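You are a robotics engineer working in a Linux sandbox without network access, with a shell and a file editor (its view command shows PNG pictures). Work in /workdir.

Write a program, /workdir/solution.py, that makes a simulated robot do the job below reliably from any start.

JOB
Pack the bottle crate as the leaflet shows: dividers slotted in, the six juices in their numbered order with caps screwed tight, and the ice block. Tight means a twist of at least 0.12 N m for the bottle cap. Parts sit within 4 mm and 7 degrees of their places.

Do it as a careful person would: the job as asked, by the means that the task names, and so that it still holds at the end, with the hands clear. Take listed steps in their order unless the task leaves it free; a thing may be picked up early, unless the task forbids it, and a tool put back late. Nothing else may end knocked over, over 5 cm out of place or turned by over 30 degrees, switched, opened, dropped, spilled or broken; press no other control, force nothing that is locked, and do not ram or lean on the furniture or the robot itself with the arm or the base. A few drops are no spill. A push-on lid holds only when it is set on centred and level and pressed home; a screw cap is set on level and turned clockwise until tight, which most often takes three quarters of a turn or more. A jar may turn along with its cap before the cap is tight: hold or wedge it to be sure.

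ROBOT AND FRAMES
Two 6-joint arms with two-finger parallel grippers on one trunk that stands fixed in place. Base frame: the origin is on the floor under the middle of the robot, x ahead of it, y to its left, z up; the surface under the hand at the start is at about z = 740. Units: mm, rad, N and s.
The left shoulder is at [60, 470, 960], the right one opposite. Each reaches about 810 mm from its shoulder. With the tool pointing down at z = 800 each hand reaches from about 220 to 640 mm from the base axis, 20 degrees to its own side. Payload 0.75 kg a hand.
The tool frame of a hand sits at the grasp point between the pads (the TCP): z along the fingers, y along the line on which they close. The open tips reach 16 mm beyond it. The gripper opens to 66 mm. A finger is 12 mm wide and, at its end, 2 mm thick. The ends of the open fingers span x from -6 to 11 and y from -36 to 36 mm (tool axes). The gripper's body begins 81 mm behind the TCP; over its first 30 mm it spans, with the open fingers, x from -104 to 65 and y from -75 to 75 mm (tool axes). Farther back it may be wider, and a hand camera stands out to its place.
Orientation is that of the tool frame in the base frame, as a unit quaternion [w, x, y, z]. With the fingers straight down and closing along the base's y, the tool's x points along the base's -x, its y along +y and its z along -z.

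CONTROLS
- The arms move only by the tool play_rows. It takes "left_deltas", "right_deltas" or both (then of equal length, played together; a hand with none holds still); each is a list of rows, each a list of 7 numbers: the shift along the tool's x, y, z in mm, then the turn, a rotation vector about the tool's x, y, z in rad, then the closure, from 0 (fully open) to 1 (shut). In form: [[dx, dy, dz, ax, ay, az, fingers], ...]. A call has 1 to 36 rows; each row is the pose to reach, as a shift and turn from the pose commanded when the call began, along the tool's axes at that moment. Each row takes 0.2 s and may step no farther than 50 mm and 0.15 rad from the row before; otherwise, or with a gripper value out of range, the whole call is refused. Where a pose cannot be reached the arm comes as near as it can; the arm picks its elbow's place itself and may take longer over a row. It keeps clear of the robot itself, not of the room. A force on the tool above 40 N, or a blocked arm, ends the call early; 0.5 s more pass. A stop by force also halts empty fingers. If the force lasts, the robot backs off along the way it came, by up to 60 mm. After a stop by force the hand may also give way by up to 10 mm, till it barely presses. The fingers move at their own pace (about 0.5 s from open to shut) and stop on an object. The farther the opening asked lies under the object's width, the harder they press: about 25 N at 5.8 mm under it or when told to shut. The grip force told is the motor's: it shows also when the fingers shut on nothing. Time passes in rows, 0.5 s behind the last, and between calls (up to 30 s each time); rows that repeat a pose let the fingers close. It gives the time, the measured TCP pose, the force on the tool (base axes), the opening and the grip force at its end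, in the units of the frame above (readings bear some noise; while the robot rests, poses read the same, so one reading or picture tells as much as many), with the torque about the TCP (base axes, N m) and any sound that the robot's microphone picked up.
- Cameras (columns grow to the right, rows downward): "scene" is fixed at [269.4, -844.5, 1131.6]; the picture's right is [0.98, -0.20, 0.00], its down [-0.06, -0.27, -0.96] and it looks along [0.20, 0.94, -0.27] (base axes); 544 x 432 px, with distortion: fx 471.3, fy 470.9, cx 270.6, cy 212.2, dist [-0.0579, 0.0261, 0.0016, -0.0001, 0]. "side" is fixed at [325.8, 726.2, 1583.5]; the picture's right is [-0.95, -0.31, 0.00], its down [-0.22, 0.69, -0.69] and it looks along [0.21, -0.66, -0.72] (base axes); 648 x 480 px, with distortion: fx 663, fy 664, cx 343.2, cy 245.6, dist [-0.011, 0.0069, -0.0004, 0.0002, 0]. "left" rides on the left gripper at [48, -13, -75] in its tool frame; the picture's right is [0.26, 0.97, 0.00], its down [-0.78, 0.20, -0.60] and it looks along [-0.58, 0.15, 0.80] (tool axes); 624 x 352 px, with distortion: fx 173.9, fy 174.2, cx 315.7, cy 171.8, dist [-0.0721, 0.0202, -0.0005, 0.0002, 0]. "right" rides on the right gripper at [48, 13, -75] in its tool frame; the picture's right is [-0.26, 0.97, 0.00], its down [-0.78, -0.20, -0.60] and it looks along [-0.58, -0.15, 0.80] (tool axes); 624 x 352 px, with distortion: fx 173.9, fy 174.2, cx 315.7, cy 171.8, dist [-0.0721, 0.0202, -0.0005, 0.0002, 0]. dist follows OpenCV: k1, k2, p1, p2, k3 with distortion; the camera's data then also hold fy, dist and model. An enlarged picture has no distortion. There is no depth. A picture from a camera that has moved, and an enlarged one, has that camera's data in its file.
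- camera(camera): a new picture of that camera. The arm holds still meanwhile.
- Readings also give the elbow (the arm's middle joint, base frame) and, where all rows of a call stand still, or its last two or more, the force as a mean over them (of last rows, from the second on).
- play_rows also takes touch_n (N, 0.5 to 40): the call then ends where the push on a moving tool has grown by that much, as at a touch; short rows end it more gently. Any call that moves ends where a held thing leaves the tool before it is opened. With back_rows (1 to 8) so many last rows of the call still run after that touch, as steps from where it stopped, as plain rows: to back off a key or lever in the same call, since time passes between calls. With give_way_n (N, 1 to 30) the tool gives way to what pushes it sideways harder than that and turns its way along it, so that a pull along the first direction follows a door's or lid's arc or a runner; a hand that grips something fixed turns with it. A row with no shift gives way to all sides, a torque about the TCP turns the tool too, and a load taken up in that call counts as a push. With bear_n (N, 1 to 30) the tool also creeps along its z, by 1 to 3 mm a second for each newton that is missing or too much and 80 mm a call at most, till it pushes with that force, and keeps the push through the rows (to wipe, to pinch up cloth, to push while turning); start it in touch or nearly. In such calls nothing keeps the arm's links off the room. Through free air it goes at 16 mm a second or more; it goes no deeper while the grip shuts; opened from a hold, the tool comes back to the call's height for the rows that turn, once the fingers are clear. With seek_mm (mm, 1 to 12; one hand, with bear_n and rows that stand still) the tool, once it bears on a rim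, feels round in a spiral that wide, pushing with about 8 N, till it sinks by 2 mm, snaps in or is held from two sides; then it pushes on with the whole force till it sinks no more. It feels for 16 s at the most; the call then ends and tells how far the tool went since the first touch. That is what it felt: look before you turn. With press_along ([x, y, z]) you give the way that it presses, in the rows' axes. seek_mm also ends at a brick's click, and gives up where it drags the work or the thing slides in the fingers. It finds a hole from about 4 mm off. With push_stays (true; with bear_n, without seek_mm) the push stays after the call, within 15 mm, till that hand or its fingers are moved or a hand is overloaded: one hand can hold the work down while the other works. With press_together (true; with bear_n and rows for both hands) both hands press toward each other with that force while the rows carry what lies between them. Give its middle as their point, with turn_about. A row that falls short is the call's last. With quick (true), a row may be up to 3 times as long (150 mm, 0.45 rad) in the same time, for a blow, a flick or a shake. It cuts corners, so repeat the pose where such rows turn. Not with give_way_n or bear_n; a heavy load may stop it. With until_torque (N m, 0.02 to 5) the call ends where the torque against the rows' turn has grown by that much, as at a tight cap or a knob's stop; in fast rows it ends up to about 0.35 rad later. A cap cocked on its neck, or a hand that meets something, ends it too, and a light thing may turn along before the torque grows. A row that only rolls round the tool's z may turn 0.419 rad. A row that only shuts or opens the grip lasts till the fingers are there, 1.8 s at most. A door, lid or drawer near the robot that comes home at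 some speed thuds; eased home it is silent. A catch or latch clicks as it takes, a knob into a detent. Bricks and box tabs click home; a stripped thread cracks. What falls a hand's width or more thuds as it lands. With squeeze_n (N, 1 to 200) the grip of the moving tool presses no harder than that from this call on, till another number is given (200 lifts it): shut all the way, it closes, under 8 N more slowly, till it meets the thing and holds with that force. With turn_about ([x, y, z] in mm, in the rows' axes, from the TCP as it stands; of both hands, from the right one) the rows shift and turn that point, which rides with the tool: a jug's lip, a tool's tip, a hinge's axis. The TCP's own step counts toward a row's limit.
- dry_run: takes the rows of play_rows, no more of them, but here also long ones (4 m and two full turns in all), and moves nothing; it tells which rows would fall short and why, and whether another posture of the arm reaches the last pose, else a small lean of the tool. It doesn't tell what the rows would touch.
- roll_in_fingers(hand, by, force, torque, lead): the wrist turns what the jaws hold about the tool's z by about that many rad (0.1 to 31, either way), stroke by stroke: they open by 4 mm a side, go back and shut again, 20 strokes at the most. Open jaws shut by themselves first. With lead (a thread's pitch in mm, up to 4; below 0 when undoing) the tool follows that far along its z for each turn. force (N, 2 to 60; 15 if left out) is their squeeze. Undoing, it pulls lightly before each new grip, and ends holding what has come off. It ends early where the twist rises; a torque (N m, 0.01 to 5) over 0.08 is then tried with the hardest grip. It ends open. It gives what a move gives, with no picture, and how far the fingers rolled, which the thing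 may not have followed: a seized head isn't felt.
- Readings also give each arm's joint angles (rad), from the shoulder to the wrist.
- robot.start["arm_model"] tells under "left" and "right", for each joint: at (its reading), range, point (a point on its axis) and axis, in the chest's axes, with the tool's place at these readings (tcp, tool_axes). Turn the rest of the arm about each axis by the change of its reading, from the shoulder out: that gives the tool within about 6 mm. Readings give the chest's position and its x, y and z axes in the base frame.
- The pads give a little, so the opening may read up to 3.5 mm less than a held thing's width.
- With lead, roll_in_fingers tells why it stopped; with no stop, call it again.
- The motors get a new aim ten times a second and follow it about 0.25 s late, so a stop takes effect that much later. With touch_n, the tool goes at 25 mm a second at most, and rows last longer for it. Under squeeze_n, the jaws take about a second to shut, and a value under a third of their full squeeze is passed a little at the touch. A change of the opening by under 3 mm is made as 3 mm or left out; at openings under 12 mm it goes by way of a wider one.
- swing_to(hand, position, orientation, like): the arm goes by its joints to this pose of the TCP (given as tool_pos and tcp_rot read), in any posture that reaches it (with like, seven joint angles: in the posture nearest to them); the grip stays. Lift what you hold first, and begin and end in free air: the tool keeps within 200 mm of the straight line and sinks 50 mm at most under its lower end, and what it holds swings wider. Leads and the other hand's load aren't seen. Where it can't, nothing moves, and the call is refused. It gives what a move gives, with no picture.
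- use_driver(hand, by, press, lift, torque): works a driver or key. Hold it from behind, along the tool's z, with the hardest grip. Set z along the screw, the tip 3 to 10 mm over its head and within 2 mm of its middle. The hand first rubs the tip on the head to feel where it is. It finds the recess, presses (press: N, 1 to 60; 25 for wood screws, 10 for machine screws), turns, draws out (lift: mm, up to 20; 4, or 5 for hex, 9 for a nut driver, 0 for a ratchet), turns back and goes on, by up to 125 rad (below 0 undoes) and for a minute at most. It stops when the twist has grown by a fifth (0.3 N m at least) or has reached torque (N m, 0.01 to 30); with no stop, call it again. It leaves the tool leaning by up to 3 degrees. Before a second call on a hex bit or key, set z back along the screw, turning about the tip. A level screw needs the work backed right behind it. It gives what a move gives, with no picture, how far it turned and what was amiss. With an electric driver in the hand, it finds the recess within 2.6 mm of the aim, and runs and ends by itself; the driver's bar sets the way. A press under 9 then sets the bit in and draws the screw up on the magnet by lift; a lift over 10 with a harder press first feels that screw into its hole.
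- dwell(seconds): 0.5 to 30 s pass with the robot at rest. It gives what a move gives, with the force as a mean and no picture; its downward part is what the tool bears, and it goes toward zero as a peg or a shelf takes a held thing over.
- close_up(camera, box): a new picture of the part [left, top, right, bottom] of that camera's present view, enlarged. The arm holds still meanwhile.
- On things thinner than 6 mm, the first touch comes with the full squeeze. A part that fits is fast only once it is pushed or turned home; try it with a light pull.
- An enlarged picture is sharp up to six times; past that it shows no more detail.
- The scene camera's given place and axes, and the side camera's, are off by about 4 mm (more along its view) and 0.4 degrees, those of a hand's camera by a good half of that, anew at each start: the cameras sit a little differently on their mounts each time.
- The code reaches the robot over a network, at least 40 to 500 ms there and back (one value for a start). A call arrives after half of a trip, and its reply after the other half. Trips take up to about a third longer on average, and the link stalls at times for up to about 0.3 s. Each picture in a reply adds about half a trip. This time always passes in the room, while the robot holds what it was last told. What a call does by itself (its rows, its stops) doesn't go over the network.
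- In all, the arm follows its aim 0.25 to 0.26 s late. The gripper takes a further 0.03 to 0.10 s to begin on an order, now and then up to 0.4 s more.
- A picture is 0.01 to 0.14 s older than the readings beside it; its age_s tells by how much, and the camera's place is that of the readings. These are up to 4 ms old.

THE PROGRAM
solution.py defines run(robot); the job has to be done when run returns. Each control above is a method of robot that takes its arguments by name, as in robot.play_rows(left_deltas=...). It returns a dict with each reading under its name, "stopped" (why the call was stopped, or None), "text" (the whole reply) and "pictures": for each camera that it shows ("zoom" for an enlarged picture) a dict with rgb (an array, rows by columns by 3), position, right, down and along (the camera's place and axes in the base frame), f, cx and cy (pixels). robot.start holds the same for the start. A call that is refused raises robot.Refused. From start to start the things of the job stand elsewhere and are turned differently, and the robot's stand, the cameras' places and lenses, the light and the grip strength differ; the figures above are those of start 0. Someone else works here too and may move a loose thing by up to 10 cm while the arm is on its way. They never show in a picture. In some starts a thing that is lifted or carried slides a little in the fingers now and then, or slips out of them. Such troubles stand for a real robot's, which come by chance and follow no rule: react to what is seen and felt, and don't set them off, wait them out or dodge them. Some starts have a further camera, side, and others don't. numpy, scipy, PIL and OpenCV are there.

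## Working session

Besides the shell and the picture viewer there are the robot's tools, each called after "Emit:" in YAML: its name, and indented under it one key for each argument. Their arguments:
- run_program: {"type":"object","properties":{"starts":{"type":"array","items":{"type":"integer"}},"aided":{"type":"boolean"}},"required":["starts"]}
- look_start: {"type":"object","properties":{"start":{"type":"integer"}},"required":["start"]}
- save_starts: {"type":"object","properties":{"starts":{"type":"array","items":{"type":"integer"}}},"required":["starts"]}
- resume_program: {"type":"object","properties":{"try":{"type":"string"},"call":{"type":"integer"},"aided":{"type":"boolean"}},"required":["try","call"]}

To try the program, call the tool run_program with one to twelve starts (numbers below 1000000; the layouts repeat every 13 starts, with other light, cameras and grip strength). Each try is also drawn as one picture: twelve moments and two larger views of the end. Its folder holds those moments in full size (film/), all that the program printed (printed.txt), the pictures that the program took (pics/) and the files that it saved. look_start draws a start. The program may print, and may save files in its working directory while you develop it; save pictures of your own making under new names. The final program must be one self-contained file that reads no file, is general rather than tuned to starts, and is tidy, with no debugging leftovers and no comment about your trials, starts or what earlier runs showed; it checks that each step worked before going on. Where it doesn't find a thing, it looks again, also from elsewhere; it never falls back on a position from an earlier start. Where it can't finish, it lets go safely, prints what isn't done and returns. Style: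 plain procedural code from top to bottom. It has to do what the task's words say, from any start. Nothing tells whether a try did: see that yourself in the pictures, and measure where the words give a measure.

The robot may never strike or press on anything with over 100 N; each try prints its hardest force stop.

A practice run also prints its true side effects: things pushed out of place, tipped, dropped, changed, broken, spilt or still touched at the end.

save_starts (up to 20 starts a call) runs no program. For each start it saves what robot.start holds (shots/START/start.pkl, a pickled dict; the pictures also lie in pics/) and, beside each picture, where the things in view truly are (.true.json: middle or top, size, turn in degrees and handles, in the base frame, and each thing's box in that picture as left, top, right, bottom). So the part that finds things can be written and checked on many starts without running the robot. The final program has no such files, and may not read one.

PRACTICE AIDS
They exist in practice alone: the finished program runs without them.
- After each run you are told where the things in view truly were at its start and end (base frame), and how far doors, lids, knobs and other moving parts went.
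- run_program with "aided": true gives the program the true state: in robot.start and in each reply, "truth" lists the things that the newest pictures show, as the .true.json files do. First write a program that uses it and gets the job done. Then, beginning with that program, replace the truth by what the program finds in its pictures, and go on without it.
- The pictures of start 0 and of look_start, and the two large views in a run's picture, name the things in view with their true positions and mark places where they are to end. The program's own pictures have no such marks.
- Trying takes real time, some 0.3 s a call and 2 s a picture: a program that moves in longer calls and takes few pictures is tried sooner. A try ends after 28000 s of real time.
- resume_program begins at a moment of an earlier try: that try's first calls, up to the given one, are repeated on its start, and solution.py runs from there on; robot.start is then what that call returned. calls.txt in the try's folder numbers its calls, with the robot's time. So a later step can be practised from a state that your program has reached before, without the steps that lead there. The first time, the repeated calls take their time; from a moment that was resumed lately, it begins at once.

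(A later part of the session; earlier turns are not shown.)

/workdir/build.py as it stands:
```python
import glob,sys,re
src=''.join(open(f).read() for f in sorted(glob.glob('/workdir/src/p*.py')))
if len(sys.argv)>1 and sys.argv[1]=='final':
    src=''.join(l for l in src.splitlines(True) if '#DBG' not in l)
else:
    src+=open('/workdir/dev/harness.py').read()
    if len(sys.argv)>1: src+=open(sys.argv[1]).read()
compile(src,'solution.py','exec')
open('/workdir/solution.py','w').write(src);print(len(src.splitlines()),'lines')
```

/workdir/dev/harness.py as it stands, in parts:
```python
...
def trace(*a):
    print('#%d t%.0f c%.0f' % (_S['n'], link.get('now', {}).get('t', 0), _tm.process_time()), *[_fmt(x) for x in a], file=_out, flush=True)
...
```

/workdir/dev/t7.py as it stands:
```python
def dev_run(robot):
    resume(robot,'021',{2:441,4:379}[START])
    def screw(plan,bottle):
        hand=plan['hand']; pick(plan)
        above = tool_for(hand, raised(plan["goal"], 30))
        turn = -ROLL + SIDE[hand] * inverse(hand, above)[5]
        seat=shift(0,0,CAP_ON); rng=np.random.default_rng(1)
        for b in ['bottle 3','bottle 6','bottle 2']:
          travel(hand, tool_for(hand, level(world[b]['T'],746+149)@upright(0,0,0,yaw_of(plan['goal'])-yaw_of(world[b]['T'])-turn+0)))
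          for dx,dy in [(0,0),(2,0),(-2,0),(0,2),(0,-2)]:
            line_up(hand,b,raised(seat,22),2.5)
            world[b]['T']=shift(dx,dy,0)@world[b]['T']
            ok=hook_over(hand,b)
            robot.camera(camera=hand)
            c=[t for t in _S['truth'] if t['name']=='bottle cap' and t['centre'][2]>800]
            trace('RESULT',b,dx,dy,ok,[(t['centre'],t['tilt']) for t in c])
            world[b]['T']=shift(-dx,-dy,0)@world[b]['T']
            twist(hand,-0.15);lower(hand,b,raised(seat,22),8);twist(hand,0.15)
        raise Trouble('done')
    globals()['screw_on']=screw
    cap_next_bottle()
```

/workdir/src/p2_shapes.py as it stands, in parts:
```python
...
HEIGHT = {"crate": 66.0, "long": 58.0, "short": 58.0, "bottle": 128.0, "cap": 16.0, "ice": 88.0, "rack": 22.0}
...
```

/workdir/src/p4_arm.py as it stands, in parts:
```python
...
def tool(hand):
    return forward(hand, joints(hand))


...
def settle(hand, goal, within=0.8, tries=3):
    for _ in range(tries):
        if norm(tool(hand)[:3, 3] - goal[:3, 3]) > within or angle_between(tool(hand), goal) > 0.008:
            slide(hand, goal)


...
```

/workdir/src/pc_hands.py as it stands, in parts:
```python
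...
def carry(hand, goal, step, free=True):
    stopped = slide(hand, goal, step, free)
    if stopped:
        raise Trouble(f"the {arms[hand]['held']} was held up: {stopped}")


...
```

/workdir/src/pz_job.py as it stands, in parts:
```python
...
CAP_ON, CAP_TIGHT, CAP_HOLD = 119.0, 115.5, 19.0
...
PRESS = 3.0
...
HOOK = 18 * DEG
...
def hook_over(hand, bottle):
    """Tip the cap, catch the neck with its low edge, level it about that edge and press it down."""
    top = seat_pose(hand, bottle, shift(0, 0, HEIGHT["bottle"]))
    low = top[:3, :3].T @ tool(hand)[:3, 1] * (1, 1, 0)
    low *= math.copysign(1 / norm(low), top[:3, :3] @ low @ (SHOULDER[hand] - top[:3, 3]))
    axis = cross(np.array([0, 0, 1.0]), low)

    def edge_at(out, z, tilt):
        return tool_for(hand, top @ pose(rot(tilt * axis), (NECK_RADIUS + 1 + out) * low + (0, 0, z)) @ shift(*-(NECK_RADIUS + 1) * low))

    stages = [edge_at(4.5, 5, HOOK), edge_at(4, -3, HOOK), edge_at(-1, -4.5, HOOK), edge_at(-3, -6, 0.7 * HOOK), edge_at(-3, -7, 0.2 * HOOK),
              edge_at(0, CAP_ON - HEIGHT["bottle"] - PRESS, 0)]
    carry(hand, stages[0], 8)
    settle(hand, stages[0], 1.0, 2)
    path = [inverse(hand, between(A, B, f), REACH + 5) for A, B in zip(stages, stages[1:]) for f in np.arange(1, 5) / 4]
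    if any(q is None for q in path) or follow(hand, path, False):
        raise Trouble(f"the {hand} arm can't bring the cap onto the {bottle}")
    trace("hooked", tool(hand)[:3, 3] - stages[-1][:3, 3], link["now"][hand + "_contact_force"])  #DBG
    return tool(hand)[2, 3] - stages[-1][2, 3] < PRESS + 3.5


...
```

```bash
cd /workdir && cat src/p5_plan.py src/p6_calibrate.py src/p8_survey.py
```

```text
# ---------------------------------------------------------------- keeping clear
# Hands and carried things are sets of balls (x, y, z, radius); what they must not touch
# is a set of blocks whose upright edges are rounded.

PLATFORM = (185.0, 838.0)
LEAFLET_FOOT, LEAFLET_SLOPE = 700.0, 0.7
ROUNDED = {kind: (blocks, np.zeros(len(blocks))) for kind, blocks in SOLIDS.items()}
ROUNDED["bottle"] = np.array([centred(14, 14, 0, 94), centred(5, 5, 94, 103), centred(0, 0, 103, 128)]), np.array([10, 15, 14])
ROUNDED["cap"] = np.array([centred(0, 0, 0, 16)]), np.array([CAP_RADIUS])
ROUNDED["ice"] = np.array([centred(46, 7, 0, 88)]), np.array([4])
BODY_BALLS = np.array([(x, y, -88, 17) for x in (-10, 10) for y in range(-60, 61, 20)]
                      + [(x, y, -116, 25) for x in (-40, -65, -90) for y in (-4, 4)]
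                      + [(x, y, -83, 17) for x in (30, 52) for y in (-13, 13)]
                      + [(0, 0, z, 36) for z in (-120, -150, -175, -200)], float)


def finger_balls(opening):
    balls = []
    for h in (0, 4, 8, 13, 18, 24, 31, 38, 46, 55, 65, 78):
        inner, outer, n = 0.08 * h, min(2 + 0.467 * h, 28), 3 + int(h > 12) * 2
        for y, half in ((inner, min(5.4 + 0.32 * h, 28)), (outer, min(5.4 + 0.19 * h, 20))):
            balls += [(FINGER_X + x, s * (opening / 2 + y), TIP - h, 0) for x in np.linspace(-half, half, n) for s in (-1, 1)]
    return np.array(balls)


def thing_balls(kind):
    if kind in ("bottle", "cap"):
        half, radius, levels = (24, BODY_CORNER, (0, 23, 46, 69, 92)) if kind == "bottle" else (CAP_RADIUS, CAP_RADIUS, (0, 16))
        points = np.vstack([outline(half, radius, z, 7.0) for z in levels])
    else:
        points = np.vstack(box_edges(SOLIDS[kind][:, 0].min(0), SOLIDS[kind][:, 1].max(0), 8.0, -4.0 * (kind == "crate")))
    return np.c_[points[:, :3], np.zeros(len(points))]


THING_BALLS = {kind: thing_balls(kind) for kind in SOLIDS}


def moved_balls(T, balls):
    return np.c_[apply(T, balls[:, :3]), balls[:, 3]]


def arm_balls(hand, q, fingers=None):
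    """Balls for the forearm and the hand's body, followed by those given in the tool's frame."""
    T, elbow, wrist = chain(hand, q)
    forearm = np.c_[wrist + np.linspace(0.12, 1, 8)[:, None] * (elbow - wrist), np.full(8, 38)]
    return np.vstack([forearm, moved_balls(T, BODY_BALLS if fingers is None else np.vstack([BODY_BALLS, fingers]))])


def gap_to_things(balls, things, far=40.0):
    """The least distance between the balls and the things, at most far."""
    for thing in things:
        blocks, radius = ROUNDED[thing["kind"]]
        P = apply(inv(thing["T"]), balls[:, :3])
        outside = np.maximum(blocks[:, 0].min(0) - P, P - blocks[:, 1].max(0)).max(1)
        near = outside - balls[:, 3] - radius.max() < far
        if near.any():
            d = np.maximum(np.maximum(blocks[:, 0] - P[near, None], P[near, None] - blocks[:, 1]), 0)
            d = np.hypot(np.maximum(np.hypot(d[..., 0], d[..., 1]) - radius, 0), d[..., 2])
            far = min(far, float((d.min(1) - balls[near, 3]).min()))
    return far


def gap_to_room(balls):
    """The least distance to the robot's platform and, for all but the fingers, to the table and the leaflet."""
    x, _, z, r = balls.T
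    platform = np.hypot(np.maximum(x - PLATFORM[0], 0), np.maximum(z - PLATFORM[1], 0))
    leaflet = (LEAFLET_FOOT + LEAFLET_SLOPE * (z - TABLE) - x) / math.hypot(1, LEAFLET_SLOPE)
    return float((np.where(r > 0, np.minimum(platform, np.minimum(z - TABLE, leaflet)), platform) - r).min())


def gap_to_clutter(balls):
    """The least level distance between low balls and what stands on the table without being part of the job."""
    low = balls[balls[:, 2] - balls[:, 3] < TABLE + 75]
    if not len(low) or not len(link["clutter"]):
        return 120.0
    return min(120.0, float((link["clutter_tree"].query(low[:, :2], distance_upper_bound=160)[0] - low[:, 3]).min()))


def gap_between_arms(balls, other_balls):
    return float((cdist(balls[:, :3], other_balls[:, :3]) - balls[:, 3:] - other_balls[:, 3]).min())


def coarse_arm(hand, q):
    fingers = np.array([(FINGER_X, y, z, r) for z, r in ((0, 18), (-28, 24), (-55, 30)) for y in (-36, 0, 36)], float)
    return arm_balls(hand, q, fingers)


def others_than(*names):
    return [thing for name, thing in world.items() if name not in names and all(arm["held"] != name for arm in arms.values())]


def clearance(hand, q, fingers, things):
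    balls = arm_balls(hand, q, fingers)
    return min(gap_to_things(balls, things), gap_to_room(balls))


# ---------------------------------------------------------------- finding a way

def wrist_of(T):
    return T[:3, 3] - WRIST * T[:3, 2]


def swung(A, B, f, turn):
    """A pose between A and B: the wrist goes straight while the tool turns by so much about the vertical."""
    R = rot_z(f * turn) @ A[:3, :3] @ rot(f * rotvec(A[:3, :3].T @ rot_z(-turn) @ B[:3, :3]))
    return pose(R, (1 - f) * wrist_of(A) + f * wrist_of(B) + WRIST * R[:, 2])


def within_reach(hand, T):
    """T drawn level toward the shoulder as far as the arm needs."""
    d = wrist_of(T) - SHOULDER[hand]
    out = math.sqrt(max((REACH - 3) ** 2 - d[2] ** 2, 0))
    return shift(*d[:2] * min(0.0, out / math.hypot(d[0], d[1]) - 1), 0) @ T


def joint_path(hand, q, legs, step=30.0):
    """Joint angles along legs (from, to, turn), close enough for rows; None if the arm can't follow them."""
    path = []
    for A, B, turn in legs:
        size = max(norm(B[:3, 3] - A[:3, 3]) / step, (abs(turn) + angle_between(pose(rot_z(turn)) @ A, B)) / 0.1)
        n = int(size + 0.95)
        for i in range(n):
            q, last = inverse(hand, within_reach(hand, swung(A, B, (i + 1) / n, turn))), q
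            if q is None or np.abs(q - last).max() > 0.5:
                return None
            path.append(q)
    return path


def ways(hand, start, goal):
    """Ways from start to goal, the short and low ones first."""
    turn = yaw_of(goal @ inv(start))
    inward = np.array([300.0, 230.0 * SIDE[hand], 0])
    for detour in (None, 0.5, 1.0):
        for level in (0, 870, 910, 950, 990, 1030, 1080):
            A, B = (shift(0, 0, max(level - T[2, 3], 0)) @ T for T in (start, goal))
            for way_round in (turn, turn - math.copysign(2 * PI, turn)):
                middle = [(A, B, way_round)]
                if detour:
                    M = swung(A, B, 0.5, way_round)
                    M = shift(*detour * (inward - M[:3, 3] * (1, 1, 0))) @ M
                    middle = [(A, M, way_round / 2), (M, B, way_round / 2)]
                yield [(start, A, 0.0)] + middle + [(B, goal, 0.0)]


def find_way(hand, q, goal, fingers, things):
    """Joint angles of a way on which the hand keeps its distance from the things, or None."""
    q_goal = inverse(hand, goal)
    if q_goal is None:
        return None
    ends = [(forward(hand, end)[:3, 3], min(0.6 * clearance(hand, end, fingers, things), 12.0)) for end in (q, q_goal)]
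    for legs in ways(hand, forward(hand, q), goal):
        path = joint_path(hand, q, legs)
        if path is None:
            continue
        for step in [f * a + (1 - f) * b for a, b in zip([q] + path, path) for f in (0.5, 0)]:
            balls, place = arm_balls(hand, step, fingers), forward(hand, step)[:3, 3]
            needed = min(20.0, *(gap + 0.1 * max(norm(place - end) - 80, 0) for end, gap in ends))
            if min(gap_to_things(balls, things), gap_to_room(balls), gap_to_clutter(balls) + 60 * (needed < 20)) < needed:
                break
        else:
            return path
    return None


def loaded_fingers(opening, kind=None, grip=None):
    fingers = finger_balls(opening)
    return fingers if kind is None else np.vstack([fingers, moved_balls(inv(grip), THING_BALLS[kind])])


def resting_pose(hand):
    return tool_at((290, 400 * SIDE[hand], 1040), -0.25 * SIDE[hand])


def make_room(hand, path):
    """Send the other arm to rest if it is near these joint angles."""
    other = coarse_arm(OTHER[hand], joints(OTHER[hand]))
    if any(gap_between_arms(coarse_arm(hand, q), other) < 35 for q in path):
        if norm(tool(OTHER[hand])[:3, 3] - resting_pose(OTHER[hand])[:3, 3]) > 30:
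            travel(OTHER[hand], resting_pose(OTHER[hand]), polite=False)


def travel(hand, goal, polite=True):
    """Go to the goal through free air."""
    fix_aim(hand)
    arm = arms[hand]
    fingers = loaded_fingers(width(hand), world[arm["held"]]["kind"], arm["grip"]) if arm["held"] else finger_balls(width(hand))
    path = find_way(hand, joints(hand), goal, fingers, others_than())
    if path is None:
        raise Trouble(f"the {hand} arm finds no free way")
    if polite:
        make_room(hand, path)
    stopped = follow(hand, path) if path else None
    if stopped or norm(tool(hand)[:3, 3] - goal[:3, 3]) > 20:
        raise Trouble(f"the {hand} arm was held up on its way: {stopped}")


# ---------------------------------------------------------------- calibrating the arms

OFFSET_SLACK = np.array([0.02, 0.015, 0.015, 0.05, 0.03, 0.05])
MOUNT_SLACK = np.array([0.4, 0.4, 0.4, 0.005, 0.005, 0.005])


def new_thing(name, kind, T, slack=STANDING):
    return dict(name=name, kind=kind, T=T, slack=slack, score=0.0, count=0)


def measure_mount(hand):
    """Place the camera on its hand by the outline of the open fingers."""
    view = dict(zoom(hand, (215, 100, 415, 212)), T=MOUNT[hand], hands=[], slack=(3, 3, 3, 0.005, 0.005, 0.005))
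    fingers = dict(new_thing("fingers", "fingers", np.eye(4), FIXED), edges=finger_edges())
    fit([view], [fingers], reaches=(40, 30, 20, 14, 10, 6, 4, 3))
    if fingers["score"] > 0.75:
        arms[hand].update(mount=view["T"], measured_mount=view["T"])
    return fingers["score"] > 0.75


def sight_crate(view, guesses):
    """The crate as one view of uncertain pose shows it, or None."""
    best = None
    for T in guesses:
        for reaches in ((14, 12, 10, 8, 6, 4, 3, 2.5, 2.5), (6, 5, 4, 3, 2.5, 2.5)):
            trial, crate = dict(view, slack=UNCALIBRATED), new_thing("crate", "crate", T, FIXED)
            fit([trial], [crate], reaches=reaches)
            crate.update(hand=view["hand"], read=view["read"], seen=inv(trial["T"]) @ crate["T"], merit=crate["score"] * crate["count"] ** 0.2)
            if crate["score"] > 0.5 and crate["count"] > 200 and (best is None or crate["merit"] > best["merit"]):
                best = crate
    return best


def search_crate(view, guess, radius, yaws):
    found = sweep([view], new_thing("crate", "crate", guess), radius, yaws, step=5.0, blur=3)
    return sight_crate(view, [T @ upright(0, 0, 0, half_turn) for T in found for half_turn in (0, PI)])


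def calibrate(sightings):
    """Set the joint offsets and mounts that make all sightings of the crate agree; gives the crate's pose."""
    first = camera_pose(sightings[0]["hand"], sightings[0]["read"] + arms[sightings[0]["hand"]]["offset"]) @ sightings[0]["seen"]

    def unpack(x):
        found = {hand: (x[k:k + 6] * OFFSET_SLACK, nudge(arms[hand].get("measured_mount", MOUNT[hand]), x[k + 6:k + 12] * MOUNT_SLACK, np.array([0, 0, TIP])))
                 for hand, k in zip(SIDE, (0, 12))}
        return found, upright(first[0, 3] + 40 * x[24], first[1, 3] + 40 * x[25], TABLE, yaw_of(first) + 0.3 * x[26])

    def misfits(x):
        found, crate = unpack(x)
        out = []
        for s in sightings:
            offset, mount = found[s["hand"]]
            D = inv(crate) @ forward(s["hand"], s["read"] + offset) @ mount @ s["seen"]
            turn = rotvec(D)
            turn = rotvec(D @ upright(0, 0, 0, PI)) if abs(turn[2]) > PI / 2 else turn
            out.append(np.r_[apply(D, (0, 0, 50)) - (0, 0, 50), turn / 0.0045])
        return np.array(out)

    x, weight = np.zeros(27), np.ones((len(sightings), 1))
    for _ in range(10):
        r = misfits(x)
        J = np.array([(weight * (misfits(x + d) - r)).ravel() / 1e-3 for d in 1e-3 * np.eye(27)]).T
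        x -= np.linalg.solve(J.T @ J + np.eye(27), J.T @ (weight * r).ravel() + x)
        r = np.linalg.norm(misfits(x), axis=1, keepdims=True)
        weight = 1 / np.sqrt(1 + (r / 4) ** 2)
    found, crate = unpack(x)
    for s, misfit in zip(sightings, r.ravel()):
        s["misfit"] = misfit
    for hand, (offset, mount) in found.items():
        arms[hand].update(offset=offset, mount=mount)
    turned = sum(np.sign(math.cos(yaw_of(inv(crate) @ camera_pose(s["hand"], s["read"]) @ s["seen"]))) for s in sightings)
    return crate @ upright(0, 0, 0, PI * (turned < 0))


def refresh(view):
    view["T"] = view["believed"] = camera_pose(view["hand"], view["read"] + arms[view["hand"]]["offset"])


# ---------------------------------------------------------------- the first look round

STATIONS = ((360, 90, -0.3, 0.0), (610, 90, -0.5, 0.45), (610, 330, -0.1, 0.3), (360, 330, 0.0, 0.0))


def survey_views(turn=0.0):
    """Pictures of the whole table, from four stations on each side."""
    views = []
    for hand, s in SIDE.items():
        for x, y, heading, lean in STATIONS:
            travel(hand, within_reach(hand, looking_at(hand, (x, y * s, TABLE), heading * s + turn, lean, 400)))
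            if "measured_mount" not in arms[hand]:
                measure_mount(hand)
            views.append(zoom(hand, (123, 0, 507, 216)))
    return views


def level(T, z=TABLE):
    return upright(T[0, 3], T[1, 3], z, yaw_of(T))


def first_sight_of_crate(views):
    for place, _ in likely_places(views, "crate", table_grid(), 4):
        for view in views_of(views, shift(*place), 3):
            sighting = search_crate(view, shift(*place), 70, np.radians(PROBES["crate"][3]))
            if sighting and sighting["score"] > 0.75:
                return sighting
    return None


def calibration_poses(hand, crate, count=5):
    """Poses high over the table that show the crate, with joint angles as unlike as can be."""
    middle = apply(crate, (0, 0, 45))
    outward = math.atan2(*(middle - SHOULDER[hand])[1::-1])
    poses = [looking_at(hand, middle, outward + turn, lean, distance, roll) for distance in (290, 350) for turn in (0, -0.5, 0.5)
             for lean in (0.0, 0.25, 0.5, 0.75) for roll in (0, -0.7, 0.7, -1.4, 1.4)]
    found = [(T, inverse(hand, T, REACH - 8)) for T in poses]
    found = [(T, q) for T, q in found if q is not None and q[4] > 0.45 and (coarse_arm(hand, q) @ (0, 0, 1, -1)).min() > TABLE + 165]
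    chosen = found[:1]
    while len(chosen) < min(count, len(found)):
        chosen.append(max(found, key=lambda item: min(norm((item[1] - q) * (2, 1, 1, 1.5, 1, 0.6)) for _, q in chosen)))
    return [T for T, _ in sorted(chosen, key=lambda item: item[1][5])]


def calibrate_on_crate(first):
    """Show the crate to each hand from several sides and work out where the arms truly are."""
    sightings, views = [first], []
    crate = calibrate(sightings)
    for hand in SIDE:
        for T in calibration_poses(hand, crate):
            travel(hand, T)
            known = sum(s["hand"] == hand for s in sightings)
            views.append(zoom_on(hand, corners(dict(kind="crate", T=crate)), 12 if known > 1 else 40))
            sighting = search_crate(views[-1], crate, 15 if known > 1 else 60, np.radians([-6, -3, 0, 3, 6]))
            if sighting:
                sightings.append(sighting)
                crate = calibrate(sightings)
        travel(hand, resting_pose(hand))
    for view in views:
        refresh(view)
    sightings = [s for s in (sight_crate(view, [crate, crate @ upright(0, 0, 0, PI)]) for view in views) if s]
    if any(sum(s["hand"] == hand for s in sightings) < 3 for hand in SIDE):
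        raise Trouble("the crate was not seen well enough")
    world["crate"] = new_thing("crate", "crate", calibrate(sightings))
    trace("sightings", [(s["hand"][0], round(s["score"], 2), round(float(s["misfit"]), 1)) for s in sightings], [arms[h]["offset"] * 1000 for h in SIDE])  #DBG


def find_dividers(views):
    for name, y in RACK_SLOTS.items():
        world[name] = new_thing(name, name.split()[0], world["rack"]["T"] @ shift(0, y, 6))
    fit(views_of(views, world["rack"]["T"]), [world[name] for name in RACK_SLOTS], others_than(), (4, 3, 2.5))
    for name, y in RACK_SLOTS.items():
        world[name].update(base="rack", seat=shift((inv(world["rack"]["T"]) @ world[name]["T"])[0, 3], y, 6))


def find_all(views):
    """Enter into the world whatever is missing from it and can be seen."""
    for name in BOTTLES[:5] + ["ice", "rack"] + BOTTLES[5:]:
        if name not in world:
            found = candidates(views, name, table_grid(), 6)
            if found and found[0]["merit"] > 0.55 * SURE[found[0]["kind"]]:
                world[name] = found[0]
                if name == "rack":
                    find_dividers(views)
    missing = [name for name in CAPS if name not in world]
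    for cap in candidates(views, "cap", table_grid(), 12) if missing else []:
        if missing and cap["merit"] > 0.6 * SURE["cap"] and gap_to_things(moved_balls(cap["T"], np.array([[0, 0, 8.0, 0]])), others_than()) > 8:
            name = missing.pop(0)
            world[name] = dict(cap, name=name)
    return [name for name in BOTTLES + CAPS + ["ice", "rack"] if name not in world]


def look_round():
    views = survey_views()
    first = first_sight_of_crate(views) or first_sight_of_crate(survey_views(0.5))
    if not first:
        raise Trouble("the crate was not found")
    calibrate_on_crate(first)
    for view in views:
        refresh(view)
    for turn in (0.5, -0.5, None):
        missing = find_all(views)
        if not missing or turn is None:
            break
        views = survey_views(turn)
    if missing:
        raise Trouble("not found: " + ", ".join(missing))
    link["views"] = views  #DBG
    world["rack"]["home"] = world["rack"]["T"]
```

```bash
cd /workdir && cat src/p3_fit.py src/p7_find.py; cat dev/mock.py
```

```text
# ---------------------------------------------------------------- fitting shapes to pictures
# A view is a picture with its camera's pose "T"; a thing has a "kind" and a pose "T".
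# Both carry "slack": how far (mm, rad) the fit may shift and turn them.

STANDING = (8, 8, 0.3, 0.002, 0.002, 0.15)
LOOSE = (8, 8, 8, 0.15, 0.15, 0.15)
FIXED = (0.01,) * 3 + (1e-4,) * 3
CALIBRATED = (1.2, 1.2, 1.2, 0.004, 0.004, 0.004)
UNCALIBRATED = (12, 12, 12, 0.07, 0.07, 0.07)


def pixels(view, P):
    Y = apply(inv(view["T"]), P)
    return Y[..., :2] / np.maximum(Y[..., 2:], 1.0) * view["f"] + view["c"], Y


def in_frame(view, u, Y, margin=3):
    h, w = view["rgb"].shape[:2]
    return (Y[..., 2] > 20) & (u[..., 0] > margin) & (u[..., 0] < w - 1 - margin) & (u[..., 1] > margin) & (u[..., 1] < h - 1 - margin)


def grid_pixels(view, grid, P):
    """Row and column, in the picture with a rim of one pixel, of the points P shifted to each place of the grid."""
    back = inv(view["T"])
    x, y, z = apply(back, grid).T.astype(np.float32)[..., None] + (back[:3, :3] @ P.T).astype(np.float32)[:, None]
    scale = np.float32(view["f"]) / np.maximum(z, np.float32(0.01))
    return tuple(np.clip(v * scale + np.float32(c + 1.5), 0, size + 1).astype(np.int32)
                 for v, c, size in zip((y, x), view["c"][::-1], view["rgb"].shape))


def lookup(image, u):
    u = np.asarray(u, np.float32)
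    return cv2.remap(image, u[..., 0], u[..., 1], cv2.INTER_LINEAR, borderValue=0)


def gradients(view):
    if "gradients" not in view:
        soft = np.log(cv2.GaussianBlur(view["rgb"].astype(np.float32), (0, 0), 0.8) + 25)
        view["gradients"] = cv2.Sobel(soft, cv2.CV_32F, 1, 0) / 8, cv2.Sobel(soft, cv2.CV_32F, 0, 1) / 8
    return view["gradients"]


def hidden(P, eye, T, blocks, shrink=0.3):
    """Which points have one of the blocks between them and the eye."""
    back = inv(T)
    eye = apply(back, eye)
    d = (apply(back, P) - eye).T[:, None]
    d = 1 / np.where(np.abs(d) < 1e-9, 1e-9, d).astype(np.float32)
    a, b = ((side - eye).T[..., None].astype(np.float32) * d for side in (blocks[:, 0] + shrink, blocks[:, 1] - shrink))
    enter, leave = np.minimum(a, b).max(0), np.maximum(a, b).min(0)
    return ((np.minimum(leave, 1) > enter) & (leave > 0)).any(0)


def unhidden(view, P, others):
    """Which points lie in the picture, behind neither the hands nor the other things."""
    eye = view["T"][:3, 3]
    seen = in_frame(view, *pixels(view, P))
    for T, blocks in view["hands"]:
        seen[seen] = ~hidden(P[seen], eye, view["T"] @ T, blocks, -1.0)
    if seen.any():
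        middle = P.mean(0)
        ray, size = middle - eye, np.linalg.norm(P - middle, axis=1).max()
        for other in others:
            d = other["T"][:3, 3] + other["T"][:3, 2] * HEIGHT[other["kind"]] / 2 - eye
            if norm(d - ray * min(max(d @ ray / (ray @ ray), 0), 1)) < size + EXTENT[other["kind"]]:
                seen[seen] = ~hidden(P[seen], eye, other["T"], SOLIDS[other["kind"]])
    return seen


def seen_edges(view, thing, others):
    edges = thing["edges"] if "edges" in thing else edges_of(thing["kind"], apply(inv(thing["T"]), view["T"][:3, 3]))
    return edges[unhidden(view, apply(thing["T"], edges[:, :3]), others)]


def project_edges(view, T, edges):
    P = apply(T, edges[:, :3])
    u, Y = pixels(view, P)
    t = pixels(view, P + 0.5 * edges[:, 3:] @ T[:3, :3].T)[0] - u
    t /= np.linalg.norm(t, axis=1, keepdims=True) + 1e-9
    return P, Y, u, np.c_[-t[:, 1], t[:, 0]]


def match_edges(view, u, n, reach):
    """Distance along each normal to the likeliest edge of that direction, and that edge's strength."""
    s = np.arange(-reach, reach + 0.01, 0.5 if reach < 7 else 1.0)
    gx, gy = (lookup(g, u[:, None] + s[None, :, None] * n[:, None]) for g in gradients(view))
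    nx, ny = n[:, None, :1].astype(np.float32), n[:, None, 1:].astype(np.float32)
    across, along = (np.sqrt(g * g @ np.ones(3, np.float32)) for g in (gx * nx + gy * ny, gy * nx - gx * ny))
    strength = np.maximum(across - along, 0)
    strength[:, 1:-1] *= (across[:, 1:-1] >= across[:, :-2]) & (across[:, 1:-1] > across[:, 2:])
    strength[:, [0, -1]] = 0
    merit = np.minimum(strength, 0.05 + 0.1 * strength) * np.exp(-0.5 * (s / (0.7 * reach)) ** 2)
    i, j = np.arange(len(u)), np.clip(merit.argmax(1), 1, len(s) - 2)
    curve = np.minimum(across[i, j - 1] - 2 * across[i, j] + across[i, j + 1], -1e-9)
    return s[j] + (s[1] - s[0]) * np.clip(0.5 * (across[i, j - 1] - across[i, j + 1]) / curve, -1, 1), strength[i, j]


def fit(views, things, others=(), reaches=(10, 8, 6, 4, 3, 2.5, 2.5)):
    """Move views and things, within their slack, till the things' edges lie on the pictures' edges.

    Each thing gets a "score" (the share of its visible edges that was found), a "count" of
    visible edge points and a "spread" (the uncertainty of its pose).
    """
    items = list(views) + list(things)
    others = [t for t in things if t["kind"] in SOLIDS] + [o for o in others if all(o.get("name") != t.get("name") for t in things)]
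    pivots = [apply(v["T"], (0, 0, 90)) for v in views] + [apply(t["T"], (0, 0, HEIGHT.get(t["kind"], 0) / 2)) for t in things]
    prior = 1 / np.concatenate([item["slack"] for item in items]) ** 2
    moved, edges = np.zeros(len(prior)), {}
    for turn, reach in enumerate(reaches):
        rows, errors, weights, owners = [], [], [], []
        for i, view in enumerate(views):
            for k, thing in enumerate(things, len(views)):
                if turn % 3 == 0:
                    edges[i, k] = seen_edges(view, thing, others)
                if len(edges[i, k]) < 3:
                    continue
                P, Y, u, n = project_edges(view, thing["T"], edges[i, k])
                error, strength = match_edges(view, u, n, reach)
                G = (np.c_[n, -(n * Y[:, :2]).sum(1) / Y[:, 2]] * view["f"] / Y[:, 2:]) @ view["T"][:3, :3].T
                J = np.zeros((len(P), len(prior)))
                J[:, 6 * i:6 * i + 6] = -np.c_[G, cross(P - pivots[i], G)]
                J[:, 6 * k:6 * k + 6] = np.c_[G, cross(P - pivots[k], G)]
                rows.append(J)
                errors.append(error)
                weights.append(np.clip((strength - 0.005) / 0.012, 0, 1))
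                owners.append(np.full(len(P), k))
        if not rows:
            for thing in things:
                thing.update(score=0.0, count=0, spread=np.array(thing["slack"], float))
            return
        J, error, weight, owner = np.vstack(rows), np.concatenate(errors), np.concatenate(weights), np.concatenate(owners)
        step = np.zeros(len(prior))
        for scale in (0.6, 0.45, 0.35, 0.3):
            w = 0.5 * weight / (1 + ((error - J @ step) / (scale * reach + 0.3)) ** 2) ** 2
            H = (J.T * w) @ J + np.diag(prior)
            step = np.linalg.solve(H, (J.T * w) @ error - prior * moved)
        moved += step
        for k, item in enumerate(items):
            item["T"] = nudge(item["T"], step[6 * k:6 * k + 6], pivots[k])
            pivots[k] = pivots[k] + step[6 * k:6 * k + 3]
    found = weight * (np.abs(error - J @ step) < 1.3)
    spread = np.sqrt(np.diag(np.linalg.inv(H)))
    for k, thing in enumerate(things, len(views)):
        count = int((owner == k).sum())
        thing.update(score=float(found[owner == k].sum() / max(count, 20)), count=count, spread=spread[6 * k:6 * k + 6])


def edge_maps(view, blur):
    """Edge strength for eight directions, smeared so that a near miss counts."""
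    if ("maps", blur) not in view:
        gx, gy = gradients(view)
        xx, xy, yy = (cv2.transform(p, np.ones((1, 3))) for p in (gx * gx, gx * gy, gy * gy))
        maps = []
        for a in np.arange(8) * PI / 8:
            across = np.maximum(xx * math.cos(a) ** 2 + xy * math.sin(2 * a) + yy * math.sin(a) ** 2, 0)
            strength = np.clip(np.sqrt(across) - 1.5 * np.sqrt(np.maximum(xx + yy - across, 0)) - 0.003, 0, 0.03) / 0.03
            strength = cv2.dilate(strength, np.ones((2 * blur - 1, 2 * blur - 1), np.uint8))
            maps.append(cv2.GaussianBlur(strength, (0, 0), blur))
        maps = np.array(maps)
        view["maps", blur] = np.pad((maps - 0.6 * maps.mean(0)).astype(np.float16), ((0, 0), (1, 1), (1, 1)))
    return view["maps", blur]


def sweep(views, thing, radius, yaws=(0.0,), others=(), step=2.0, blur=2, keep=3, parts=None):
    """The likeliest poses of a thing, slid over the table within the radius and turned by the yaws."""
    line = np.arange(-(radius // step), radius // step + 1) * step
    grid = np.array([(x, y, 0) for x in line for y in line if x * x + y * y <= radius ** 2 + 1])
    others = [o for o in others if o.get("name") != thing.get("name")]
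    found = []
    for yaw in yaws:
        T = nudge(thing["T"], np.array([0, 0, 0, 0, 0, yaw]), thing["T"][:3, 3])
        group = [dict(kind=kind, T=T @ offset) for kind, offset in parts or [(thing["kind"], np.eye(4))]]
        total, count = np.zeros(len(grid)), 0
        for view in views:
            for member in group:
                edges = seen_edges(view, member, group + others)
                edges = edges[::1 + len(edges) * len(group) // 130]
                if len(edges):
                    P, _, _, n = project_edges(view, member["T"], edges)
                    direction = np.rint(np.arctan2(n[:, 1], n[:, 0]) / (PI / 8)).astype(int) % 8
                    total += edge_maps(view, blur)[(direction, *grid_pixels(view, grid, P))].sum(1, dtype=np.float32)
                    count += len(edges)
        total /= count + 20
        for _ in range(keep):
            best = total.argmax()
            found.append((total[best], shift(*grid[best]) @ T))
            total[np.linalg.norm(grid - grid[best], axis=1) < 2.5 * step] = -1
    return [T for _, T in sorted(found, key=lambda item: -item[0])[:keep]]


# ---------------------------------------------------------------- finding things
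# Colours are hue (degrees), saturation and brightness, all relative to the grey of the table.

COLOURS = {"bottle 1": (72, 150, 0.22, 1, 0.4, 9), "bottle 2": (41, 62, 0.4, 1, 0.75, 9), "bottle 3": (14, 31, 0.5, 1, 0.85, 9),
           "bottle 4": (-22, 9, 0.35, 1, 0.4, 9), "bottle 5": (245, 300, 0.22, 1, 0.3, 9), "bottle 6": (30, 72, 0.055, 0.32, 0.7, 9),
           "ice": (198, 230, 0.36, 1, 0.6, 9), "cap": (-40, 320, 0, 0.42, 0, 0.6), "rack": (14, 36, 0.38, 0.9, 0.2, 0.72),
           "crate": (24, 43, 0.25, 0.85, 0.35, 9)}
BOTTLES = [f"bottle {n}" for n in CELLS]
CAPS = [f"cap {n}" for n in CELLS]


def ring(radius, heights, n=8):
    return np.array([(radius * math.cos(a), radius * math.sin(a), z) for z in heights for a in np.arange(n) * 2 * PI / n])


# Where a thing's colour is to be seen, where it is not, how far off its best vote may lie, and the turns to try.
PROBES = {"bottle": (np.vstack([ring(16, (12, 34), 6), ring(20, (94,))]), ring(46, (0,)), 12, np.arange(0, 90, 15)),
          "cap": (np.vstack([ring(11, (6, 15), 6), ring(0, (15,), 1)]), ring(33, (0, 16)), 8, [0]),
          "ice": (np.vstack([ring(4, (12, 45, 78), 3), ring(28, (20, 70))]), ring(95, (0,)), 40, np.arange(0, 180, 7.5)),
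          "rack": (np.vstack([ring(40, (25, 55)), ring(15, (40,), 4)]), ring(115, (0,), 12), 40, np.arange(0, 360, 7.5)),
          "crate": (np.vstack([ring(50, (10, 60)), ring(75, (35,))]), ring(160, (0,), 12), 70, np.arange(0, 180, 6))}
SURE = {"bottle": 0.33, "ice": 0.5, "rack": 0.5, "cap": 0.6}
RACK_PARTS = [("rack", np.eye(4))] + [(name.split()[0], shift(0, y, 6)) for name, y in RACK_SLOTS.items()]


def table_grid(middle=(510, 20), half=(310, 540), step=6):
    x, y = np.meshgrid(*(np.arange(m - h, m + h + 1, step, dtype=np.float32) for m, h in zip(middle, half)), indexing="ij")
    return np.c_[x.ravel(), y.ravel(), np.full(x.size, TABLE)]


def colours(view):
    """Hue, saturation and brightness of each pixel; brightness is -1 where a hand hides the view."""
    if "colours" not in view:
        h, w = view["rgb"].shape[:2]
        rays = np.dstack([*((g - c) / view["f"] for g, c in zip(np.meshgrid(np.arange(2, w, 5), np.arange(2, h, 5)), view["c"])),
                          np.ones((len(range(2, h, 5)), len(range(2, w, 5))))])
        covered = np.any([hidden(400 * rays.reshape(-1, 3), np.zeros(3), T, blocks, -1.0) for T, blocks in view["hands"]], axis=0)
        covered = cv2.resize(covered.reshape(rays.shape[:2]).astype(np.uint8), (w, h), interpolation=cv2.INTER_NEAREST) > 0
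        soft = cv2.GaussianBlur(view["rgb"], (0, 0), 1.2).astype(np.float32) + 1
        u, Y = pixels(view, table_grid((440, 0), (220, 380), 8))
        x, y = u[in_frame(view, u, Y)].T.astype(int)
        table = soft[y, x][~covered[y, x]]
        if len(table) > 100:
            tint = table.min(1) / table.max(1)
            arms[view["hand"]]["grey"] = np.median(table[(tint >= np.quantile(tint, 0.4)) & (tint <= np.quantile(tint, 0.95))], 0)
        hsv = cv2.cvtColor(soft / arms[view["hand"]].get("grey", np.float32([140, 132, 120])), cv2.COLOR_RGB2HSV)
        hsv[..., 0] = (hsv[..., 0] + 40) % 360 - 40
        hsv[covered, 2] = -1
        view["colours"] = hsv
    return view["colours"]


def colour_votes(views, name, grid, points):
    """For each place of the grid, the share of the points round it that shows the thing's colour."""
    limits = np.array(COLOURS.get(name, COLOURS["cap"]), np.float32)
    hits, seen = np.zeros((2, len(grid)))
    for view in views:
        hsv = colours(view)
        found = np.pad((1 + cv2.inRange(hsv, limits[::2], limits[1::2]) // 255) * (hsv[..., 2] >= 0), 1)[grid_pixels(view, grid, points)]
        hits += np.count_nonzero(found == 2, axis=1)
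        seen += np.count_nonzero(found, axis=1)
    return hits / (seen + 0.4 * len(points))


def likely_places(views, name, grid, count, taken=()):
    """The places on the table that have most of the thing's colour, with their votes."""
    inside, outside, radius, _ = PROBES[name.split()[0]]
    votes = colour_votes(views, name, grid, inside)
    grid, votes = grid[votes > 0.12], votes[votes > 0.12]
    if not len(grid):
        return []
    votes -= 0.7 * colour_votes(views, name, grid, outside)
    for thing in taken:
        blocks = SOLIDS[thing["kind"]]
        votes[(np.abs(apply(inv(thing["T"]), grid)[:, :2]) < blocks[:, 1, :2].max(0) + 6).all(1)] = 0
    places = []
    while len(places) < count and votes.max() > 0.1:
        best = votes.argmax()
        places.append((grid[best], votes[best]))
        votes[np.linalg.norm(grid - grid[best], axis=1) < max(25, radius)] = 0
    return places


def views_of(views, T, most=4):
    """Copies of the nearest views that show this place."""
    P = apply(T, ring(20, (0, 60)))
    shown = [(unhidden(view, P, []).mean() / norm(view["T"][:3, 3] - T[:3, 3]), i) for i, view in enumerate(views)]
    for view in views:
        gradients(view)
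    return [dict(views[i]) for share, i in sorted(shown, reverse=True)[:most] if share > 0]


def candidates(views, name, grid, count):
    """Things fitted to the likeliest places, the best first."""
    kind, found, others = name.split()[0], [], others_than(name)
    _, _, radius, yaws = PROBES[kind]
    parts = RACK_PARTS if kind == "rack" else None
    for view in views:
        edge_maps(view, 2)
    for place, vote in likely_places(views, name, grid, count, others):
        near = views_of(views, shift(*place))
        for T in sweep(near, new_thing(name, kind, shift(*place)), radius, np.radians(yaws), others, 3.0, keep=2, parts=parts):
            thing = new_thing(name, kind, T)
            if parts:
                thing["edges"] = np.vstack([(SHARP_EDGES[k].reshape(-1, 2, 3) + [offset[:3, 3], (0, 0, 0)]).reshape(-1, 6) for k, offset in parts])
            fit([dict(view) for view in near], [thing], others + [dict(kind=k, T=T @ offset) for k, offset in (parts or [])[1:]], (6, 5, 4, 3, 2.5, 2.5))
            thing.pop("edges", None)
            found.append(dict(thing, vote=vote, merit=thing["score"] ** 2 * min(1, thing["count"] / 100) ** 0.3 * vote ** 0.5))
        if kind != "cap" and max(thing["merit"] for thing in found) > SURE[kind]:
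            break
    return sorted(found, key=lambda thing: -thing["merit"])


exec(open('/workdir/dev/lib.py').read())
import traceback
VERB=False
M={}
_t=trace
def trace(*a):
    if VERB and a[0] in('plan','slide'): _t('   ',*a)
def note(*a): M['log'].append(' '.join(str(x) for x in a)); VERB and print(*a)
def joints(hand): return M['q'][hand].copy()
def width(hand): return M['w'][hand]
def fix_aim(hand): pass
def follow(hand,path,free=True):
    fn=sys._getframe(1).f_code.co_name
    if fn=='slide': fn=sys._getframe(2).f_code.co_name
    arm=arms[hand]; held=arm['held']
    M['w'][hand]=max(M['w'][hand],0) if arm['closure']==1 else 66*(1-arm['closure'])
    fingers=finger_balls(width(hand))
    if fn!='slide_thing':
      for q in path:
        b=arm_balls(hand,q,fingers); g=min(gap_to_things(b,others_than()),gap_to_room(b))
        if g<1 and not M.get('gripping'): note('HIT',fn,hand,'%.1f'%g,[t['name'] for t in others_than() if gap_to_things(b,[t])<1]); break
    for q in path:
        g=gap_between_arms(coarse_arm(hand,q),coarse_arm(OTHER[hand],joints(OTHER[hand])))
        if g<5: note('ARMS',fn,hand,'%.0f'%g); break
    M['rows']+=len(path)+3.5
    M['q'][hand]=path[-1]
def set_fingers(hand,opening,**o):
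    arms[hand]['closure']=1-opening/66; M['w'][hand]=opening; M['rows']+=6; return opening
def take_hold(hand,name,thickness):
    arms[hand]['closure']=1;M['w'][hand]=thickness; M['picks'].append(name.replace('bottle ','b').replace('cap ','c').replace('short ','s')+hand[0].upper()+'%d'%round(lean_of(tool(hand))/DEG))
def look_at(hand,name): return True
def look_into_crate(hand,points):
    w=watch(OTHER[hand],points); M['watch'].append(int(w))
    if not w: note('unwatched',arms[hand]['held'])
def measure_held(hand,over_crate=False,bottle=None):
    points = apply(held_things()[0]["T"], THING_BALLS[held_things()[0]["kind"]][::3, :3])
    if bottle: points = np.vstack([points, apply(world[bottle]["T"], NECK_TOP[::2, :3])])
    if over_crate: look_into_crate(hand,points)
    return True
def seat_error(hand,name,seat): return np.eye(4)
def twist(hand,angle,sink=0.0):
    q=joints(hand); qs=[]
    for f in np.linspace(0,1,int(abs(angle)/0.39)+2): p=q.copy(); p[5]-=SIDE[hand]*angle*f; qs.append(p)
    follow(hand,qs); return 0
def tighten(hand,turned=0): twist(hand,5.2);twist(hand,-2.2);M['rows']+=150;return 8
def layout(n):
    rng=np.random.default_rng(n); world.clear(); k={'bottle':0,'cap':0}; tt=true_things(n%13)
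    for t in tt:
        if t['kind'] in k: k[t['kind']]+=1; t['name']='%s %d'%(t['kind'],k[t['kind']])
        else: t['name']=t['kind']
        if t['kind'] not in('long','short'): world[t['name']]=t
    L=[t for t in tt if t['kind']=='long'][0]['T']; S=[t for t in tt if t['kind']=='short'][0]['T']
    if (inv(L)@S)[1,3]>0: L=L@upright(0,0,0,PI)
    world['rack']=new_thing('rack','rack',L@shift(0,-36,-6)); world['rack']['home']=world['rack']['T']
    for name,y in RACK_SLOTS.items(): world[name]=dict(new_thing(name,name.split()[0],world['rack']['T']@shift(0,y,6)),base='rack',seat=shift(0,y,6))
    def free(name,T):
        b=moved_balls(T,THING_BALLS[name.split()[0]]); return gap_to_things(b,[t for t in others_than(name) if t.get('base')!=name])>12 and b[:,0].min()>215 and b[:,0].max()<760
    while 'cap 6' not in world:
        T=upright(rng.uniform(260,660),rng.uniform(-300,100),740)
        if free('cap 6',T): world['cap 6']=new_thing('cap 6','cap',T)
    if n>=13:
        for name in rng.permutation(BOTTLES+CAPS+['ice','crate','rack']):
            for _ in range(20):
                T=upright(*rng.uniform(-50,50,2),0)@world[name]['T']@upright(0,0,0,rng.uniform(-1,1)*(0.2 if name in('crate','rack') else 3))
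                if free(name,T) and (name!='rack' or T[0,3]<670): put_down(str(name),T); break
    link.update(clutter=np.zeros((0,3)),now={h+'_contact_force':0 for h in SIDE}|{h+'_grip_force':0 for h in SIDE})
    M.update(q={},w={},log=[],rows=0,picks=[],watch=[])
    for h in SIDE:
        arms[h]=dict(offset=np.zeros(6),mount=MOUNT[h],closure=0,held=None,grip=None,aim_known=True); M['q'][h]=inverse(h,resting_pose(h)); M['w'][h]=66
if __name__=='__main__':
  args=sys.argv[1:]
  if 'v' in args: VERB=True; args.remove('v')
  for n in ([int(a) for a in args] if len(args)!=1 or '-' not in args[0] else range(*map(int,args[0].split('-')))):
    layout(n); t=time.process_time(); res='ok'; c0=world['crate']['T']
    try:
        pack_crate()
        for hand in SIDE: travel(hand, resting_pose(hand))
    except Trouble as e: res='FAIL '+str(e); VERB and traceback.print_exc()
    c=world['crate']['T'];r=inv(world['rack']['home'])@world['rack']['T']
    from collections import Counter
    print(n,res,'cpu %.0f sim %.0f'%(time.process_time()-t,M['rows']*.2),'crate (%.0f,%.0f,%.0f)'%(*c[:2,3],yaw_of(c)/DEG),'rack %.0f/%.0f'%(norm(r[:3,3]),yaw_of(r)/DEG),len(M['picks']),' '.join(M['picks']),dict(Counter(M['log'])),flush=True)
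```

```bash
cd /workdir && python3 - <<'E'
s=open('src/pz_job.py').read()
old=s[s.index("    stages = [edge_at(4.5, 5, HOOK)"):s.index("    trace(\"hooked\"")]
new='''    stages = [edge_at(4, 5, HOOK), edge_at(3.5, -3, HOOK), edge_at(-2.5, -4.5, HOOK), edge_at(-3.5, -6, 0.7 * HOOK), edge_at(-3, -7, 0.2 * HOOK),
              edge_at(0, CAP_ON - HEIGHT["bottle"] - PRESS, 0)]
    carry(hand, stages[0], 8)
    settle(hand, stages[0], 1.0, 2)
    for stage in stages[1:]:
        carry(hand, stage, 3, False)
        trace("stage", tool(hand)[:3, 3] - stage[:3, 3], "low", top[:3, :3] @ low)  #DBG
'''
s=s.replace(old,new)
open('src/pz_job.py','w').write(s)
E
python3 build.py dev/t7.py
```

```text
2239 lines
```

Emit:
resume_program:
  try: "021_start2"
  call: 441
  aided: true

```text
start 2: the program ran to its end; ended at 1114 s after 251 calls; force stops 0; side effects: day cap4 is still touched; picture: runs/033_start2/film.png
truly, at the start (base frame, mm): bottle crate middle [536.0, -14.0, 773.0], turned -95.0 degrees; long divider middle [697.0, -311.0, 775.0], turned -85.0 degrees; short divider middle [626.0, -318.0, 775.0], turned -85.0 degrees; short divider middle [662.0, -314.0, 775.0], turned -85.0 degrees; ice block middle [643.0, -13.0, 784.0], turned 93.0 degrees; juice bottle middle [398.0, 60.0, 804.0], turned -39.0 degrees; juice bottle middle [452.0, 237.0, 804.0], turned -104.0 degrees; juice bottle middle [272.0, 223.0, 804.0], turned -147.0 degrees; juice bottle middle [670.0, 170.0, 804.0], turned -76.0 degrees; juice bottle middle [550.0, 174.0, 804.0], turned 97.0 degrees; juice bottle middle [667.0, 91.0, 804.0], turned 104.0 degrees; bottle cap middle [507.0, -185.0, 748.0], turned -84.0 degrees; bottle cap middle [339.0, -266.0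, 748.0], turned 26.0 degrees; bottle cap middle [423.0, -181.0, 748.0], turned -77.0 degrees; bottle cap middle [315.0, -148.0, 748.0], turned -50.0 degrees; bottle cap middle [362.0, -77.0, 748.0], turned -27.0 degrees
truly, at the end (base frame, mm): bottle crate middle [351.0, -39.0, 773.0], turned -52.0 degrees; long divider middle [341.0, -26.0, 775.0], turned -52.0 degrees; short divider middle [358.0, -48.0, 775.0], turned -142.0 degrees; short divider middle [324.0, -4.0, 775.0], turned -142.0 degrees; ice block middle [643.0, -13.0, 784.0], turned 93.0 degrees; juice bottle middle [285.0, 0.0, 810.0], turned -50.0 degrees; juice bottle middle [320.0, -45.0, 810.0], turned -142.0 degrees; juice bottle middle [354.0, -86.0, 810.0], turned 129.0 degrees; juice bottle middle [330.0, 35.0, 810.0], turned -141.0 degrees; juice bottle middle [365.0, -10.0, 810.0], turned 39.0 degrees; juice bottle middle [396.0, -52.0, 810.0], turned 127.0 degrees; bottle cap middle [507.0, -185.0, 748.0], turned -84.0 degrees; bottle cap middle [339.0, -266.0, 748.0], turned 26.0 degrees; bottle cap middle [423.0, -181.0, 748.0], turned -77.0 degrees; bottle cap middle [315.0, -148.0, 748.0], turned -50.0 degrees; bottle cap middle [301.0, -29.0, 890.0], turned 142.0 degrees
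EXC ~~~~~~^^^^^^^^^^^^^^^^^^^^^^^^^^^^^^^^^^^^^^^^^^^^^^^^^^^^^^^^^^^^^^^^^^^^^^^^^^^^^^^^^^^^^^^^^^^^^^^^^^^^^^^^^^^^^^^^^^^^^
  File "solution.py", line 909, in travel
    raise Trouble(f"the {hand} arm was held up on its way: {stopped}")
<run_path>.Trouble: the right arm was held up on its way: None
```

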